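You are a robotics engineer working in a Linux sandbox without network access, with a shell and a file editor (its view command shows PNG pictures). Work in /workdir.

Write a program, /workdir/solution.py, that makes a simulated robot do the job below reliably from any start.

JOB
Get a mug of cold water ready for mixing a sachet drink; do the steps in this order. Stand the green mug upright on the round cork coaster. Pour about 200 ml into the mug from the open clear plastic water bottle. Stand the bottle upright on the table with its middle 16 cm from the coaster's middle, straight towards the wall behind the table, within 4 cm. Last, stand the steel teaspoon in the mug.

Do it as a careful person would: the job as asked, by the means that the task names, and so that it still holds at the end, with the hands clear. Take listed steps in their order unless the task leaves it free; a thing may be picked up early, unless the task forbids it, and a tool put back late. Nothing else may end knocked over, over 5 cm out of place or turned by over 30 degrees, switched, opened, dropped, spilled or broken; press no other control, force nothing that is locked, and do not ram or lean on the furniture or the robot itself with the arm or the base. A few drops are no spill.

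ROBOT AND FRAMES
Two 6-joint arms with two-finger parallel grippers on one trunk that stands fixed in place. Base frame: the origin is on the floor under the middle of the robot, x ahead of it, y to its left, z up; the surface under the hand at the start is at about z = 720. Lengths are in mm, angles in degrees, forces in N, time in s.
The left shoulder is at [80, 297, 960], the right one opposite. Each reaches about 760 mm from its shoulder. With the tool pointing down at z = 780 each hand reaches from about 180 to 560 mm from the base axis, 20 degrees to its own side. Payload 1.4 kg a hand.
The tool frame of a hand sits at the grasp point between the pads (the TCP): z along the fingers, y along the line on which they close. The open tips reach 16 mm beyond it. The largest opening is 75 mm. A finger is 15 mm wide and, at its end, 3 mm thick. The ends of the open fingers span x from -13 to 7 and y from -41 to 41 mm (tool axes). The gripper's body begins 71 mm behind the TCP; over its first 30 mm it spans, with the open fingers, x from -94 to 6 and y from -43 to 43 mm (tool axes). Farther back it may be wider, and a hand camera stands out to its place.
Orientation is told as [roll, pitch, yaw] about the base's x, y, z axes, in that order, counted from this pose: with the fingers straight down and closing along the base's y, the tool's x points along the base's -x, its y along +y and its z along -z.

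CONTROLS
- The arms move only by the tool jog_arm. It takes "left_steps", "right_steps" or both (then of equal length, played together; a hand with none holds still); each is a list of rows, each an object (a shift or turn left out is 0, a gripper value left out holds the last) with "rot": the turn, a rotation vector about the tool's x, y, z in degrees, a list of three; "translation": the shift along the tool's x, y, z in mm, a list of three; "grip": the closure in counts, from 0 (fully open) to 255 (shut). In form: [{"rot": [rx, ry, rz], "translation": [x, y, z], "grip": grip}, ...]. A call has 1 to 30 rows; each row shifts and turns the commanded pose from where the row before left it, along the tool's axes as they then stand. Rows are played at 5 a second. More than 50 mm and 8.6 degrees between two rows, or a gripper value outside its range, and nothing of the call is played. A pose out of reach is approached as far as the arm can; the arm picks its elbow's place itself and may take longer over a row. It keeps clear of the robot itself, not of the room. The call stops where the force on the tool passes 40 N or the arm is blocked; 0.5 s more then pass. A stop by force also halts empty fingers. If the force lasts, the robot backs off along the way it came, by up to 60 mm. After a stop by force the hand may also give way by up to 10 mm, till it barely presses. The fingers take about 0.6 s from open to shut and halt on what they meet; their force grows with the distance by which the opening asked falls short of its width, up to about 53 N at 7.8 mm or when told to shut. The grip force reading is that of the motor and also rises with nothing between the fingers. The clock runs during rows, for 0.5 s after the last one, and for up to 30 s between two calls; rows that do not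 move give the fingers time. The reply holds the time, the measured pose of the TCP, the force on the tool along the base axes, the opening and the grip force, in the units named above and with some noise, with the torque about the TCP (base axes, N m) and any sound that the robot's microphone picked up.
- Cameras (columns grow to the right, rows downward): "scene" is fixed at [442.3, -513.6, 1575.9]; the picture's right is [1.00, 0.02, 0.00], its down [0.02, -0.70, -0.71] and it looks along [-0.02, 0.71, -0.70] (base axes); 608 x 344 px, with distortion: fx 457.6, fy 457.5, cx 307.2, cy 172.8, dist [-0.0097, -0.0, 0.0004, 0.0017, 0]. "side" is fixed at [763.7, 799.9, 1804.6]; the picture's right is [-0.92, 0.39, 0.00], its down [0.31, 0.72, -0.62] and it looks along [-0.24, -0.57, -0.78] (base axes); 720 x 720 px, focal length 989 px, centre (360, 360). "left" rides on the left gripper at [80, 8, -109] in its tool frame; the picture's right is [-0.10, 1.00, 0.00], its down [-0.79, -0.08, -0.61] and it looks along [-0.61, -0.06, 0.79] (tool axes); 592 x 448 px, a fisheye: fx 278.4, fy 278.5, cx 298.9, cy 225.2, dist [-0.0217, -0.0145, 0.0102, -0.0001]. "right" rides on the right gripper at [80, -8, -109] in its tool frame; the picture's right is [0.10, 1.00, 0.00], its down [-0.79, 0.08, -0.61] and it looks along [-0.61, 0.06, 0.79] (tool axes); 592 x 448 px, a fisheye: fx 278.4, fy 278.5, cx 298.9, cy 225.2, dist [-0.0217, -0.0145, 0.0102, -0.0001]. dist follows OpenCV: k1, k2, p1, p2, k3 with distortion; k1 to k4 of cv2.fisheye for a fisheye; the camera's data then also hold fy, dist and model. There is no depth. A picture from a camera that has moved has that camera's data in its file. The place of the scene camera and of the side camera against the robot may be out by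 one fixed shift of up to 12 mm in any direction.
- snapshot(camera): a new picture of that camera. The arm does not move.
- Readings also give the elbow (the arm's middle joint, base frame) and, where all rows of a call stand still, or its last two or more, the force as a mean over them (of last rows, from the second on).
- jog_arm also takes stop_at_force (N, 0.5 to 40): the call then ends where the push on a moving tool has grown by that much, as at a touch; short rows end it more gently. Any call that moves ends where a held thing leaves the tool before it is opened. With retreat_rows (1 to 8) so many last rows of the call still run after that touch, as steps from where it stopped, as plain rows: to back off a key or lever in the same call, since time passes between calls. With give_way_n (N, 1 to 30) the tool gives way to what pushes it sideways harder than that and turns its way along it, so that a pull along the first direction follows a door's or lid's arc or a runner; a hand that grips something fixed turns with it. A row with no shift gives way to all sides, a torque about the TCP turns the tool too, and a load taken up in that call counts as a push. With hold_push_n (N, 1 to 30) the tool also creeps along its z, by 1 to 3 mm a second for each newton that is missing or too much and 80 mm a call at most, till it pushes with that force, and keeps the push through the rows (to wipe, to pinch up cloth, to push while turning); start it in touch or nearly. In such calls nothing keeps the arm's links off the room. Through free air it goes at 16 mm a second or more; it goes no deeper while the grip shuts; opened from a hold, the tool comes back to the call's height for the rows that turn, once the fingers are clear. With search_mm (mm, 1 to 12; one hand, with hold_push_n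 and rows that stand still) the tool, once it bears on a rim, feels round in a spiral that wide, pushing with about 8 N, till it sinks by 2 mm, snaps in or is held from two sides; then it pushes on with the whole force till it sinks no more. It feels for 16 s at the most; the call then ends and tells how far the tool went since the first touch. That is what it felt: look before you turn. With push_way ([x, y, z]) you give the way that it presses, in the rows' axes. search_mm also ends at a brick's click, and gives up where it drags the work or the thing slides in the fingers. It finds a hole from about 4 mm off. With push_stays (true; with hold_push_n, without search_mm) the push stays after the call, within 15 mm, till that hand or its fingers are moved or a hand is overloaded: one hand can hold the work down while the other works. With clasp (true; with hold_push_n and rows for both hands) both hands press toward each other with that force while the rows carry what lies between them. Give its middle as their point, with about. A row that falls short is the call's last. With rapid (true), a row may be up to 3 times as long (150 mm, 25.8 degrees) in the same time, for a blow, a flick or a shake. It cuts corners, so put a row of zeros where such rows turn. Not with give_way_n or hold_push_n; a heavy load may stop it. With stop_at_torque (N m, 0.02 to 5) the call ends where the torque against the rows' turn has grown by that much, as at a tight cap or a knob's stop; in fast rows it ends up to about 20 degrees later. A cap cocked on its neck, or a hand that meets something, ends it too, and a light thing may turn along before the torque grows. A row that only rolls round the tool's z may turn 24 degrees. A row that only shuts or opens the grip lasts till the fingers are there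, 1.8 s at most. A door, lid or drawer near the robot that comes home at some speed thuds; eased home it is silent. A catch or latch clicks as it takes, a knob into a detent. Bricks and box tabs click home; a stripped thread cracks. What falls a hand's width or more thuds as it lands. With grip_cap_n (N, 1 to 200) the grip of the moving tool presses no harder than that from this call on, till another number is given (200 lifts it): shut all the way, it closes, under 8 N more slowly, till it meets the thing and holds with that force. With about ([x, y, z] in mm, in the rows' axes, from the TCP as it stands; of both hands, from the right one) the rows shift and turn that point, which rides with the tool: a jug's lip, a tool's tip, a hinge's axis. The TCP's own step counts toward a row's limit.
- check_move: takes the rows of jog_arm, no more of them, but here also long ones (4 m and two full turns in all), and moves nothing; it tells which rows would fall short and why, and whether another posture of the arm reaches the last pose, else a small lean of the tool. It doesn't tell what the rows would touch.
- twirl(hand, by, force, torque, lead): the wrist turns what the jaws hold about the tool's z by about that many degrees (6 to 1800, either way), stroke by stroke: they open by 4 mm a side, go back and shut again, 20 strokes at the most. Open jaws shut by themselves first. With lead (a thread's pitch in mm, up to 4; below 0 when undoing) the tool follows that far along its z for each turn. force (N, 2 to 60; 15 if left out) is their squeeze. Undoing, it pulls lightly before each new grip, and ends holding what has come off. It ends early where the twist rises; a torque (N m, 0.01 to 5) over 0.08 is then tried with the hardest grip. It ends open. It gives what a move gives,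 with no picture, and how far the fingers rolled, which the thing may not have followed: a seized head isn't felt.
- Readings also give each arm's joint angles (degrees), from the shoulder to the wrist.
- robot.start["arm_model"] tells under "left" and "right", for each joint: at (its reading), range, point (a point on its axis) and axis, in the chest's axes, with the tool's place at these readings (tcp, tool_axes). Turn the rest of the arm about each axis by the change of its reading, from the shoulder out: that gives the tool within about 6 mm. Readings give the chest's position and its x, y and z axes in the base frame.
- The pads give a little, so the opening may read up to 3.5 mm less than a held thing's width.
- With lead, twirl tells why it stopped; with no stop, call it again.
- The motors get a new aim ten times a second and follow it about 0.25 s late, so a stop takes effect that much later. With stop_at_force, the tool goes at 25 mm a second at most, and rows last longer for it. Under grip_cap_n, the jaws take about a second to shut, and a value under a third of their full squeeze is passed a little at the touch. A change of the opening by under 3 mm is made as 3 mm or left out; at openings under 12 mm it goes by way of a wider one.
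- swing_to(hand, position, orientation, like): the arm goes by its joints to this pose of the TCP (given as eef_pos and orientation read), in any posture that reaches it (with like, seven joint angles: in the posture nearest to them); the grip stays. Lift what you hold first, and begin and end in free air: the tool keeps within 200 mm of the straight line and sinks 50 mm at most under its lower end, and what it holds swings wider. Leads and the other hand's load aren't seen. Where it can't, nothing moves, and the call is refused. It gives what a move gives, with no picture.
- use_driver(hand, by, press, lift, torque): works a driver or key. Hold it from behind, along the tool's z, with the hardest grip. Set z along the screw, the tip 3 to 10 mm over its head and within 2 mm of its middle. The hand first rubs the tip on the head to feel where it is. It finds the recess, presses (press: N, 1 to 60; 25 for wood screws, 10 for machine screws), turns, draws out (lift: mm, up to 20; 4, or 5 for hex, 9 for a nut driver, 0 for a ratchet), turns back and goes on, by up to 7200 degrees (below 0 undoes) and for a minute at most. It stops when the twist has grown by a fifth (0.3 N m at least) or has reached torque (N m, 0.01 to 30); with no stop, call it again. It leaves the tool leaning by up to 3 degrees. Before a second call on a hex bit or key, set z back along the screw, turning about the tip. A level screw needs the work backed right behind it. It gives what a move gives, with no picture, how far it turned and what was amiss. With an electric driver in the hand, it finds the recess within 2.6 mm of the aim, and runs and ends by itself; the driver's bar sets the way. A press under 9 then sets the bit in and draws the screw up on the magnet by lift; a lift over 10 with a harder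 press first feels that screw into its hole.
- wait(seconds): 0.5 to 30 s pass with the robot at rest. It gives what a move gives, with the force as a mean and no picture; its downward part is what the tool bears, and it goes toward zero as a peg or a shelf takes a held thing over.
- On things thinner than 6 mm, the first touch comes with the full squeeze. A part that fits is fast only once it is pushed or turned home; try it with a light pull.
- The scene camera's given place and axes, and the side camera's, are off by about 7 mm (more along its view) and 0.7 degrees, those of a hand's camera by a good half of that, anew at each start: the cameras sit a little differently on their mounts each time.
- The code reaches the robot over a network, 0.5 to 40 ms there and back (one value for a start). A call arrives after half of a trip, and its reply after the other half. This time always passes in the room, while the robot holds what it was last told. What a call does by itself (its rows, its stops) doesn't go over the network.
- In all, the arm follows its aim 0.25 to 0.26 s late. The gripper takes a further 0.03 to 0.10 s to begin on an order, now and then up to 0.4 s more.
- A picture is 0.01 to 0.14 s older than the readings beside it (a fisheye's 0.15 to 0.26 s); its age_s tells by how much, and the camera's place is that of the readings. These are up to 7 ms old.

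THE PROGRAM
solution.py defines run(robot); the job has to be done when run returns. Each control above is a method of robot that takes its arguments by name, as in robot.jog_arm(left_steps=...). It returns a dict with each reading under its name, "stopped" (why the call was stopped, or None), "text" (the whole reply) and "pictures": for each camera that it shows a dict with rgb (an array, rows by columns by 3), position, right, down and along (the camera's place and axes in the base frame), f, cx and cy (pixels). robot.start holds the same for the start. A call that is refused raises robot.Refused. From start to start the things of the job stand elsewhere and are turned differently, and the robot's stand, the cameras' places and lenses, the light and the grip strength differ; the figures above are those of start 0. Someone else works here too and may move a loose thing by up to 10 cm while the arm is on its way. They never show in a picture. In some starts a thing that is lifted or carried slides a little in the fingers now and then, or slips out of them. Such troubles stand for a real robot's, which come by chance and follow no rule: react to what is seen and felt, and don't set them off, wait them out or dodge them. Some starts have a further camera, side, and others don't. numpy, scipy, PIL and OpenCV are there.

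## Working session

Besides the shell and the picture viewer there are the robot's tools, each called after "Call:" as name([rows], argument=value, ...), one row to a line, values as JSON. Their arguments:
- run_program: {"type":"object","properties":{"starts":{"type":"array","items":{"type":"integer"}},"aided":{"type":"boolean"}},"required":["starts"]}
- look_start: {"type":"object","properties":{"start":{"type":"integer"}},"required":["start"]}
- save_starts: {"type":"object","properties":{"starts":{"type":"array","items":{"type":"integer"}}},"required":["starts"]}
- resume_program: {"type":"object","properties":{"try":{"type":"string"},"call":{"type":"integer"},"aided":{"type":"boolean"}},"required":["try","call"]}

Start 0 reads:
clock: 0.0
left_eef_pos: [297.0, 260.7, 1025.7]
left_orientation: [0.4, 0.1, 0.0]
left_contact_force: [-1.1, 0.5, -1.2]
left_moment: [0.03, -0.03, 0.0]
left_grip_width: 75.0
left_finger_force: 0.1
left_joint angles: [8.2, 3.4, 0.0, 90.6, 86.1, 90.4, 8.2]
left_elbow: [95.0, 295.0, 1224.0]
right_eef_pos: [398.3, -302.6, 884.3]
right_orientation: [-0.4, -0.3, 0.0]
right_contact_force: [0.4, 0.0, -0.4]
right_moment: [0.03, -0.02, 0.0]
right_grip_width: 75.0
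right_finger_force: 0.0
right_joint angles: [-0.2, 26.8, 0.0, 93.2, 59.7, 90.4, -0.2]
right_elbow: [199.2, -300.1, 1195.9]
chest position: [0.0, 0.0, 960.1]
chest axes: [[1.0, 0.0, 0.0], [0.0, 1.0, 0.0], [0.0, 0.0, 1.0]]
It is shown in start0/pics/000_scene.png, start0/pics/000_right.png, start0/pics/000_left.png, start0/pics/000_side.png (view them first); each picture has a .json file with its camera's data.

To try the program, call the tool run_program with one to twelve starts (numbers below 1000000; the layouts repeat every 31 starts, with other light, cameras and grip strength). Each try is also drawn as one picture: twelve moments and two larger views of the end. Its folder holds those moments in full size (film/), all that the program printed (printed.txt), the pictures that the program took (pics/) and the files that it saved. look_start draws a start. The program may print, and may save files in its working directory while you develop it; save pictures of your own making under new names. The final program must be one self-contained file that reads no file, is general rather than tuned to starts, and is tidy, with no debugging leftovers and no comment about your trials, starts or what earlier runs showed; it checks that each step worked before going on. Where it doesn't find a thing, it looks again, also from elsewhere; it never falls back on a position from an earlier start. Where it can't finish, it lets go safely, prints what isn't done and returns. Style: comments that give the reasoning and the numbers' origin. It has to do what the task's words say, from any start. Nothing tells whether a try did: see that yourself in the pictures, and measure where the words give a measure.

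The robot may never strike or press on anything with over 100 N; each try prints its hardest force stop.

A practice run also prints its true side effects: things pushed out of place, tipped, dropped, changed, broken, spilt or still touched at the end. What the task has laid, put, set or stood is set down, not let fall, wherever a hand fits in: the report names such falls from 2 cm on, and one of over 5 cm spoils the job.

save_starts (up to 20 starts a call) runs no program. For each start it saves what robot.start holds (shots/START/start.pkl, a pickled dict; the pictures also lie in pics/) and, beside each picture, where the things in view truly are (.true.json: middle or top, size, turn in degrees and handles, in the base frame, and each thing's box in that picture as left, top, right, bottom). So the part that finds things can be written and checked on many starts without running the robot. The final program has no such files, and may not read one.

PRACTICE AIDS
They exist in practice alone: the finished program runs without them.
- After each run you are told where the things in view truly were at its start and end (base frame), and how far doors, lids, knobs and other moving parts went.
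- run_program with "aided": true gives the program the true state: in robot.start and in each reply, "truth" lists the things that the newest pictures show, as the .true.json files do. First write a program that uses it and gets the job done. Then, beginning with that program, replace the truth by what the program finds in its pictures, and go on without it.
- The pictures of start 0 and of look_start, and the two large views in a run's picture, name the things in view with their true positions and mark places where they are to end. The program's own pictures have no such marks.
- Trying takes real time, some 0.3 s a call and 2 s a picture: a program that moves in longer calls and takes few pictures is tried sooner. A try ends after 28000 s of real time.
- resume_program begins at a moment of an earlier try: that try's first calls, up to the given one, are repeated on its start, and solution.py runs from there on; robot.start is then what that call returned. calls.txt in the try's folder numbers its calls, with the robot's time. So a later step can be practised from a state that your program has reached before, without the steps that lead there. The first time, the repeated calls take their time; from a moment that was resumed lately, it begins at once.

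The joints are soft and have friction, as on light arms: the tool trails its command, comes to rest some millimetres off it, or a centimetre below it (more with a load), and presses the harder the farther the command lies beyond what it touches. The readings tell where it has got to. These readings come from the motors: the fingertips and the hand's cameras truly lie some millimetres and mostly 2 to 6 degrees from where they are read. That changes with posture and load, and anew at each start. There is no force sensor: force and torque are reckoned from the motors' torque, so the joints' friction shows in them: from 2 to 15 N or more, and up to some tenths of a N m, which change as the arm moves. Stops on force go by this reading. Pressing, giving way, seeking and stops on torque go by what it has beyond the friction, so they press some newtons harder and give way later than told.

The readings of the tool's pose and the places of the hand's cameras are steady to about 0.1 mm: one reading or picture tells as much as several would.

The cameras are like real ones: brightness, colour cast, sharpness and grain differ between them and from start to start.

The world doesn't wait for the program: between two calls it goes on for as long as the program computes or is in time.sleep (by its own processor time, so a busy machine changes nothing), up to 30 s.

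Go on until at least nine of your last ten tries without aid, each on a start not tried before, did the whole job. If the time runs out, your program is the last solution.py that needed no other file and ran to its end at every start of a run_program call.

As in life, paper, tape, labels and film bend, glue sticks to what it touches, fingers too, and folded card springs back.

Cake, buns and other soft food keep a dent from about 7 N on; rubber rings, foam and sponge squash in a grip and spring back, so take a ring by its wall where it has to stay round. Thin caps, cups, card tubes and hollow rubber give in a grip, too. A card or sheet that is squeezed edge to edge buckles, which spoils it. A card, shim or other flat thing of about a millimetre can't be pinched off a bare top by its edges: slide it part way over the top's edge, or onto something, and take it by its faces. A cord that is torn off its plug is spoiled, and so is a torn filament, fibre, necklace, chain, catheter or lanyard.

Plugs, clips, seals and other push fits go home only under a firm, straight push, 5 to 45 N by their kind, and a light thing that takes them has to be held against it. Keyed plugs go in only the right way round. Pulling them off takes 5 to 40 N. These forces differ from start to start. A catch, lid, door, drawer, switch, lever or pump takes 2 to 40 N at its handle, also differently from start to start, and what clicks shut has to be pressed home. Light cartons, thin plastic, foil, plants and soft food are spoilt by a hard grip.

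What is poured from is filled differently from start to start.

```bash
cd /workdir; ls -laR . | head -50; for f in start0/pics/*.json; do echo $f; cat $f; echo; done; nproc; free -g; python3 -c "import cv2, scipy, numpy; print(cv2.__version__, scipy.__version__, numpy.__version__)"; python3 --version
```

```text
.:
total 16
drwxr-xr-x  4 agent agent 4096 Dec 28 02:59 .
drwxr-xr-x 22 root  root  4096 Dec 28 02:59 ..
drwxr-xr-x  2 agent agent 4096 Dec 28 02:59 pics
drwxr-xr-x  3 agent agent 4096 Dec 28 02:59 start0

./pics:
total 8
drwxr-xr-x 2 agent agent 4096 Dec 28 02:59 .
drwxr-xr-x 4 agent agent 4096 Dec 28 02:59 ..

./start0:
total 12
drwxr-xr-x 3 agent agent 4096 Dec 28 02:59 .
drwxr-xr-x 4 agent agent 4096 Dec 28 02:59 ..
drwxr-xr-x 2 agent agent 4096 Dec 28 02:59 pics

./start0/pics:
total 1664
drwxr-xr-x 2 agent agent   4096 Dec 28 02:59 .
drwxr-xr-x 3 agent agent   4096 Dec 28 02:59 ..
-rw-r--r-- 1 agent agent    274 Jan  1  1970 000_left.json
-rw-r--r-- 1 agent agent 384161 Jan  1  1970 000_left.png
-rw-r--r-- 1 agent agent    274 Jan  1  1970 000_right.json
-rw-r--r-- 1 agent agent 313991 Jan  1  1970 000_right.png
-rw-r--r-- 1 agent agent    272 Jan  1  1970 000_scene.json
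-rw-r--r-- 1 agent agent 290050 Jan  1  1970 000_scene.png
-rw-r--r-- 1 agent agent    195 Jan  1  1970 000_side.json
-rw-r--r-- 1 agent agent 687207 Jan  1  1970 000_side.png
start0/pics/000_left.json
{"position": [216.6, 266.9, 1135.3], "right": [0.0964, 0.9953, 0.0076], "down": [0.7884, -0.081, 0.6098], "along": [0.6076, -0.0528, -0.7925], "f": 278.4, "cx": 298.9, "cy": 225.2, "fy": 278.5, "dist": [-0.0217, -0.0145, 0.0102, -0.0001], "model": "fisheye", "age_s": 0.179}
start0/pics/000_right.json
{"position": [317.7, -309.4, 994.1], "right": [-0.0989, 0.995, -0.0065], "down": [0.7845, 0.0821, 0.6148], "along": [0.6122, 0.0557, -0.7887], "f": 278.4, "cx": 298.9, "cy": 225.2, "fy": 278.5, "dist": [-0.0217, -0.0145, 0.0102, -0.0001], "model": "fisheye", "age_s": 0.203}
start0/pics/000_scene.json
{"position": [442.3, -513.6, 1575.9], "right": [0.9997, 0.0226, 0.0], "down": [0.0159, -0.7005, -0.7135], "along": [-0.0162, 0.7133, -0.7007], "f": 457.6, "cx": 307.2, "cy": 172.8, "fy": 457.5, "dist": [-0.0097, -0.0, 0.0004, 0.0017, 0], "model": "radial", "age_s": 0.099}
start0/pics/000_side.json
{"position": [763.7, 799.9, 1804.6], "right": [-0.9192, 0.3938, 0.0], "down": [0.3091, 0.7214, -0.6197], "along": [-0.244, -0.5696, -0.7849], "f": 989.1, "cx": 360.0, "cy": 360.0, "age_s": 0.118}
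2
               total        used        free      shared  buff/cache   available
Mem:               3           0           3           0           0           3
Swap:              0           0           0
4.12.0 1.16.1 2.3.5
Python 3.13.15
```

View /workdir/start0/pics/000_scene.png

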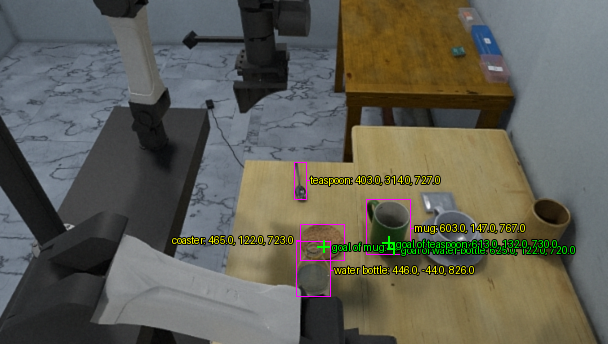

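View /workdir/start0/pics/000_right.png

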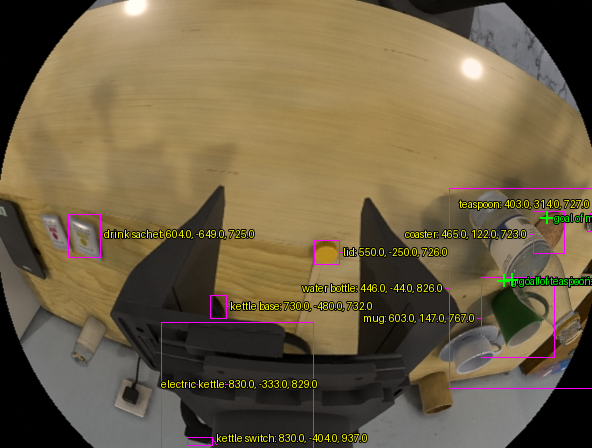

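View /workdir/start0/pics/000_left.png

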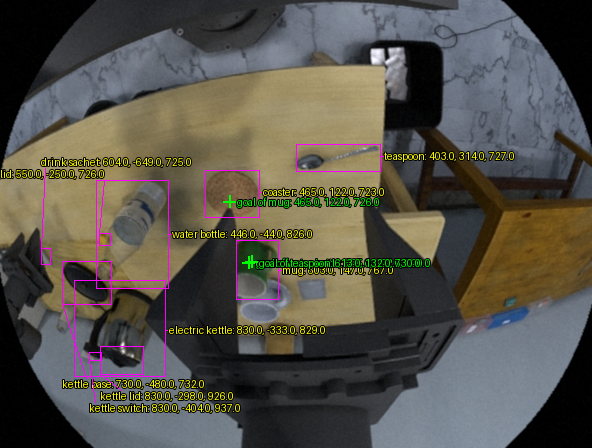

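View /workdir/start0/pics/000_side.png

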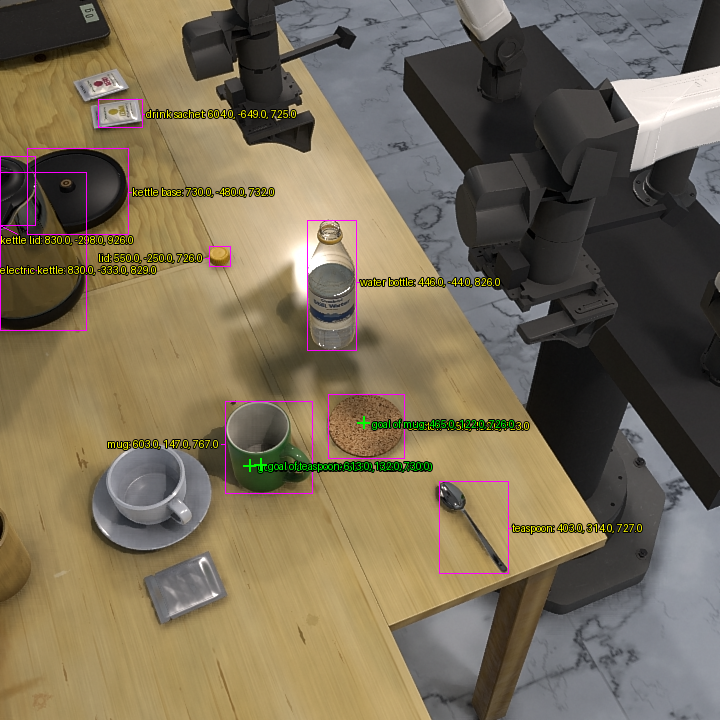

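Call:
save_starts(starts=[0,1,2,3,4,5,6,7,8,9,10,11,12,13,14,15,16,17,18,19])

```text
shots/0: start.pkl, pics/000_scene.true.json, pics/000_right.true.json, pics/000_left.true.json, pics/000_side.true.json
shots/1: start.pkl, pics/000_scene.true.json, pics/000_right.true.json, pics/000_left.true.json, pics/000_side.true.json
shots/2: start.pkl, pics/000_scene.true.json, pics/000_right.true.json, pics/000_left.true.json, pics/000_side.true.json
shots/3: start.pkl, pics/000_scene.true.json, pics/000_right.true.json, pics/000_left.true.json, pics/000_side.true.json
shots/4: start.pkl, pics/000_scene.true.json, pics/000_right.true.json, pics/000_left.true.json, pics/000_side.true.json
shots/5: start.pkl, pics/000_scene.true.json, pics/000_right.true.json, pics/000_left.true.json, pics/000_side.true.json
shots/6: start.pkl, pics/000_scene.true.json, pics/000_right.true.json, pics/000_left.true.json, pics/000_side.true.json
shots/7: start.pkl, pics/000_scene.true.json, pics/000_right.true.json, pics/000_left.true.json, pics/000_side.true.json
shots/8: start.pkl, pics/000_scene.true.json, pics/000_right.true.json, pics/000_left.true.json, pics/000_side.true.json
shots/9: start.pkl, pics/000_scene.true.json, pics/000_right.true.json, pics/000_left.true.json, pics/000_side.true.json
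shots/10: start.pkl, pics/000_scene.true.json, pics/000_right.true.json, pics/000_left.true.json, pics/000_side.true.json
shots/11: start.pkl, pics/000_scene.true.json, pics/000_right.true.json, pics/000_left.true.json, pics/000_side.true.json
shots/12: start.pkl, pics/000_scene.true.json, pics/000_right.true.json, pics/000_left.true.json, pics/000_side.true.json
shots/13: start.pkl, pics/000_scene.true.json, pics/000_right.true.json, pics/000_left.true.json, pics/000_side.true.json
shots/14: start.pkl, pics/000_scene.true.json, pics/000_right.true.json, pics/000_left.true.json, pics/000_side.true.json
shots/15: start.pkl, pics/000_scene.true.json, pics/000_right.true.json, pics/000_left.true.json, pics/000_side.true.json
shots/16: start.pkl, pics/000_scene.true.json, pics/000_right.true.json, pics/000_left.true.json, pics/000_side.true.json
shots/17: start.pkl, pics/000_scene.true.json, pics/000_right.true.json, pics/000_left.true.json, pics/000_side.true.json
shots/18: start.pkl, pics/000_scene.true.json, pics/000_right.true.json, pics/000_left.true.json, pics/000_side.true.json
shots/19: start.pkl, pics/000_scene.true.json, pics/000_right.true.json, pics/000_left.true.json, pics/000_side.true.json
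```

```bash
cd /workdir; ls shots/0 shots/0/pics; cat shots/0/pics/000_side.true.json; python3 -c "
import pickle
d=pickle.load(open('shots/0/start.pkl','rb'))
for k,v in d.items():
    if k=='pictures':
        for c,p in v.items(): print(c,{a:(b if a!='rgb' else b.shape) for a,b in p.items()})
    else: print(k,repr(v))
"
```

```text
shots/0:
pics
start.pkl

shots/0/pics:
000_left.json
000_left.png
000_left.true.json
000_right.json
000_right.png
000_right.true.json
000_scene.json
000_scene.png
000_scene.true.json
000_side.json
000_side.png
000_side.true.json
{"time_s": 0.0, "things": [{"name": "mug", "centre": [603.0, 147.0, 767.0], "size": [116.0, 78.0, 95.0], "yaw": 125.0, "tilt": 0, "foot_top_z": [720.0, 815.0], "handles": [[572.0, 190.0, 775.0]], "box": [225, 401, 312, 493]}, {"name": "coaster", "top": [465.0, 122.0, 726.0], "size": [80.0, 80.0], "yaw": -90.0}, {"name": "water bottle", "centre": [446.0, -44.0, 826.0], "size": [64.0, 64.0, 213.0], "yaw": 159.0, "tilt": 0, "foot_top_z": [720.0, 933.0], "box": [307, 220, 356, 350]}, {"name": "pale worktable top", "top": [628.0, -340.0, 720.0], "size": [1450.0, 735.0], "yaw": -90.0}, {"name": "teaspoon", "centre": [403.0, 314.0, 727.0], "size": [140.0, 29.0, 14.0], "yaw": -82.0, "tilt": 0, "foot_top_z": [720.0, 734.0], "handles": [[400.0, 333.0, 727.0]], "box": [439, 481, 508, 573]}, {"name": "lid", "centre": [550.0, -250.0, 726.0], "size": [32.0, 32.0, 13.0], "yaw": -90.0, "tilt": 0, "foot_top_z": [720.0, 733.0], "box": [209, 246, 230, 266]}, {"name": "coaster", "centre": [465.0, 122.0, 723.0], "size": [100.0, 100.0, 6.0], "yaw": -90.0, "tilt": 0, "foot_top_z": [720.0, 726.0], "box": [328, 394, 404, 458]}, {"name": "kettle base", "centre": [730.0, -480.0, 732.0], "size": [187.0, 187.0, 25.0], "yaw": -90.0, "tilt": 0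, "foot_top_z": [720.0, 745.0], "box": [27, 148, 128, 234]}, {"name": "drink sachet", "centre": [604.0, -649.0, 725.0], "size": [65.0, 10.0, 70.0], "yaw": 82.0, "tilt": 90, "foot_top_z": [720.0, 730.0], "box": [98, 99, 142, 127]}, {"name": "kettle lid", "centre": [830.0, -298.0, 926.0], "handles": [[830.0, -300.0, 943.0]], "moves": "turns", "axis": [1.0, 0.0, 0.0], "pivot": [830.0, -362.0, 926.0], "now": -0.0, "shut_open": [0.0, 78.0], "box": [0, 156, 35, 225]}, {"name": "electric kettle", "centre": [830.0, -333.0, 829.0], "size": [235.0, 166.0, 217.0], "yaw": -90.0, "tilt": 0, "foot_top_z": [720.0, 937.0], "handles": [[830.0, -437.0, 845.0]], "box": [0, 172, 86, 330]}, {"name": "kettle switch", "centre": [830.0, -404.0, 937.0], "handles": [[830.0, -414.0, 940.0]], "moves": "turns", "axis": [1.0, 0.0, 0.0], "pivot": [830.0, -388.0, 933.0], "now": 0.0, "shut_open": [0.0, 14.0]}]}stopped None
text 'clock: 0.0\nleft_eef_pos: [297.0, 260.7, 1025.7]\nleft_orientation: [0.4, 0.1, 0.0]\nleft_contact_force: [-1.1, 0.5, -1.2]\nleft_moment: [0.03, -0.03, 0.0]\nleft_grip_width: 75.0\nleft_finger_force: 0.1\nleft_joint angles: [8.2, 3.4, 0.0, 90.6, 86.1, 90.4, 8.2]\nleft_elbow: [95.0, 295.0, 1224.0]\nright_eef_pos: [398.3, -302.6, 884.3]\nright_orientation: [-0.4, -0.3, 0.0]\nright_contact_force: [0.4, 0.0, -0.4]\nright_moment: [0.03, -0.02, 0.0]\nright_grip_width: 75.0\nright_finger_force: 0.0\nright_joint angles: [-0.2, 26.8, 0.0, 93.2, 59.7, 90.4, -0.2]\nright_elbow: [199.2, -300.1, 1195.9]\nchest position: [0.0, 0.0, 960.1]\nchest axes: [[1.0, 0.0, 0.0], [0.0, 1.0, 0.0], [0.0, 0.0, 1.0]]'
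clock 0.0
left_eef_pos [297.0, 260.7, 1025.7]
left_orientation [0.4, 0.1, 0.0]
left_contact_force [-1.1, 0.5, -1.2]
left_moment [0.03, -0.03, 0.0]
left_grip_width 75.0
left_finger_force 0.1
left_joint angles [8.2, 3.4, 0.0, 90.6, 86.1, 90.4, 8.2]
left_elbow [95.0, 295.0, 1224.0]
right_eef_pos [398.3, -302.6, 884.3]
right_orientation [-0.4, -0.3, 0.0]
right_contact_force [0.4, 0.0, -0.4]
right_moment [0.03, -0.02, 0.0]
right_grip_width 75.0
right_finger_force 0.0
right_joint angles [-0.2, 26.8, 0.0, 93.2, 59.7, 90.4, -0.2]
right_elbow [199.2, -300.1, 1195.9]
chest position [0.0, 0.0, 960.1]
chest axes [[1.0, 0.0, 0.0], [0.0, 1.0, 0.0], [0.0, 0.0, 1.0]]
scene {'position': array([ 442.3, -513.6, 1575.9]), 'right': array([0.9997, 0.0226, 0.    ]), 'down': array([ 0.0159, -0.7005, -0.7135]), 'along': array([-0.0162,  0.7133, -0.7007]), 'f': 457.6, 'cx': 307.2, 'cy': 172.8, 'fy': 457.5, 'dist': array([-0.0097, -0.    ,  0.0004,  0.0017,  0.    ]), 'model': 'radial', 'age_s': 0.099, 'rgb': (344, 608, 3)}
right {'position': array([ 317.7, -309.4,  994.1]), 'right': array([-0.0989,  0.995 , -0.0065]), 'down': array([0.7845, 0.0821, 0.6148]), 'along': array([ 0.6122,  0.0557, -0.7887]), 'f': 278.4, 'cx': 298.9, 'cy': 225.2, 'fy': 278.5, 'dist': array([-0.0217, -0.0145,  0.0102, -0.0001]), 'model': 'fisheye', 'age_s': 0.203, 'rgb': (448, 592, 3)}
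left {'position': array([ 216.6,  266.9, 1135.3]), 'right': array([0.0964, 0.9953, 0.0076]), 'down': array([ 0.7884, -0.081 ,  0.6098]), 'along': array([ 0.6076, -0.0528, -0.7925]), 'f': 278.4, 'cx': 298.9, 'cy': 225.2, 'fy': 278.5, 'dist': array([-0.0217, -0.0145,  0.0102, -0.0001]), 'model': 'fisheye', 'age_s': 0.179, 'rgb': (448, 592, 3)}
side {'position': array([ 763.7,  799.9, 1804.6]), 'right': array([-0.9192,  0.3938,  0.    ]), 'down': array([ 0.3091,  0.7214, -0.6197]), 'along': array([-0.244 , -0.5696, -0.7849]), 'f': 989.1, 'cx': 360.0, 'cy': 360.0, 'age_s': 0.118, 'rgb': (720, 720, 3)}
arm_model {'left': {'at': [8.21, 3.42, 0.0, 90.63, 86.09, 90.38, 8.22], 'range': [[-148.0, 173.0], [-88.0, 118.0], [0.0, 0.0], [2.0, 175.0], [-88.0, 88.0], [2.0, 178.0], [-118.0, 118.0]], 'point': [[60.0, 300.0, -40.9], [79.8, 297.1, 0.0], [79.8, 297.1, 0.0], [95.4, 294.9, 263.5], [341.5, 259.3, 306.0], [380.4, 253.8, 231.9], [341.2, 259.6, 196.7]], 'axis': [[0.0, 0.0, -1.0], [0.1428, 0.9897, 0.0], [0.0, 0.0, 0.0], [0.1428, 0.9897, 0.0], [0.1428, 0.9897, 0.0], [0.9897, -0.1428, -0.0025], [0.0016, -0.0069, 1.0]], 'slides': [False, False, False, False, False, False, False], 'tcp': [297.0, 260.5, 65.8], 'tool_axes': [[-1.0, -0.0001, 0.0016], [-0.0001, 1.0, 0.0069], [-0.0016, 0.0069, -1.0]]}, 'right': {'at': [-0.2, 26.82, 0.0, 93.25, 59.67, 90.41, -0.24], 'range': [[-148.0, 173.0], [-88.0, 118.0], [0.0, 0.0], [2.0, 175.0], [-88.0, 88.0], [2.0, 178.0], [-118.0, 118.0]], 'point': [[60.0, -300.0, -40.9], [80.0, -300.0, 0.0], [80.0, -300.0, 0.0], [199.1, -300.5, 235.6], [441.2, -301.3, 164.8], [481.0, -301.4, 91.0], [441.7, -301.6, 55.5]], 'axis': [[0.0, 0.0, 1.0], [0.0034, 1.0, 0.0], [0.0, 0.0, 0.0], [0.0034, 1.0, 0.0], [0.0034, 1.0, 0.0], [-1.0, 0.0034, -0.0045], [0.0045, -0.0072, -1.0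]], 'slides': [False, False, False, False, False, False, False], 'tcp': [398.3, -302.5, -75.7], 'tool_axes': [[-1.0, -0.0007, -0.0045], [-0.0007, 1.0, -0.0072], [0.0045, -0.0072, -1.0]]}}
```

Call:
save_starts(starts=[20,21,22,23,24,25,26,27,28,29,30,31,32,33,34,35,36,37,38,39])

```text
shots/20: start.pkl, pics/000_scene.true.json, pics/000_right.true.json, pics/000_left.true.json, pics/000_side.true.json
shots/21: start.pkl, pics/000_scene.true.json, pics/000_right.true.json, pics/000_left.true.json, pics/000_side.true.json
shots/22: start.pkl, pics/000_scene.true.json, pics/000_right.true.json, pics/000_left.true.json, pics/000_side.true.json
shots/23: start.pkl, pics/000_scene.true.json, pics/000_right.true.json, pics/000_left.true.json, pics/000_side.true.json
shots/24: start.pkl, pics/000_scene.true.json, pics/000_right.true.json, pics/000_left.true.json, pics/000_side.true.json
shots/25: start.pkl, pics/000_scene.true.json, pics/000_right.true.json, pics/000_left.true.json, pics/000_side.true.json
shots/26: start.pkl, pics/000_scene.true.json, pics/000_right.true.json, pics/000_left.true.json, pics/000_side.true.json
shots/27: start.pkl, pics/000_scene.true.json, pics/000_right.true.json, pics/000_left.true.json, pics/000_side.true.json
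shots/28: start.pkl, pics/000_scene.true.json, pics/000_right.true.json, pics/000_left.true.json, pics/000_side.true.json
shots/29: start.pkl, pics/000_scene.true.json, pics/000_right.true.json, pics/000_left.true.json, pics/000_side.true.json
shots/30: start.pkl, pics/000_scene.true.json, pics/000_right.true.json, pics/000_left.true.json, pics/000_side.true.json
shots/31: start.pkl, pics/000_scene.true.json, pics/000_right.true.json, pics/000_left.true.json, pics/000_side.true.json
shots/32: start.pkl, pics/000_scene.true.json, pics/000_right.true.json, pics/000_left.true.json, pics/000_side.true.json
shots/33: start.pkl, pics/000_scene.true.json, pics/000_right.true.json, pics/000_left.true.json, pics/000_side.true.json
shots/34: start.pkl, pics/000_scene.true.json, pics/000_right.true.json, pics/000_left.true.json, pics/000_side.true.json
shots/35: start.pkl, pics/000_scene.true.json, pics/000_right.true.json, pics/000_left.true.json, pics/000_side.true.json
shots/36: start.pkl, pics/000_scene.true.json, pics/000_right.true.json, pics/000_left.true.json, pics/000_side.true.json
shots/37: start.pkl, pics/000_scene.true.json, pics/000_right.true.json, pics/000_left.true.json, pics/000_side.true.json
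shots/38: start.pkl, pics/000_scene.true.json, pics/000_right.true.json, pics/000_left.true.json, pics/000_side.true.json
shots/39: start.pkl, pics/000_scene.true.json, pics/000_right.true.json, pics/000_left.true.json, pics/000_side.true.json
```

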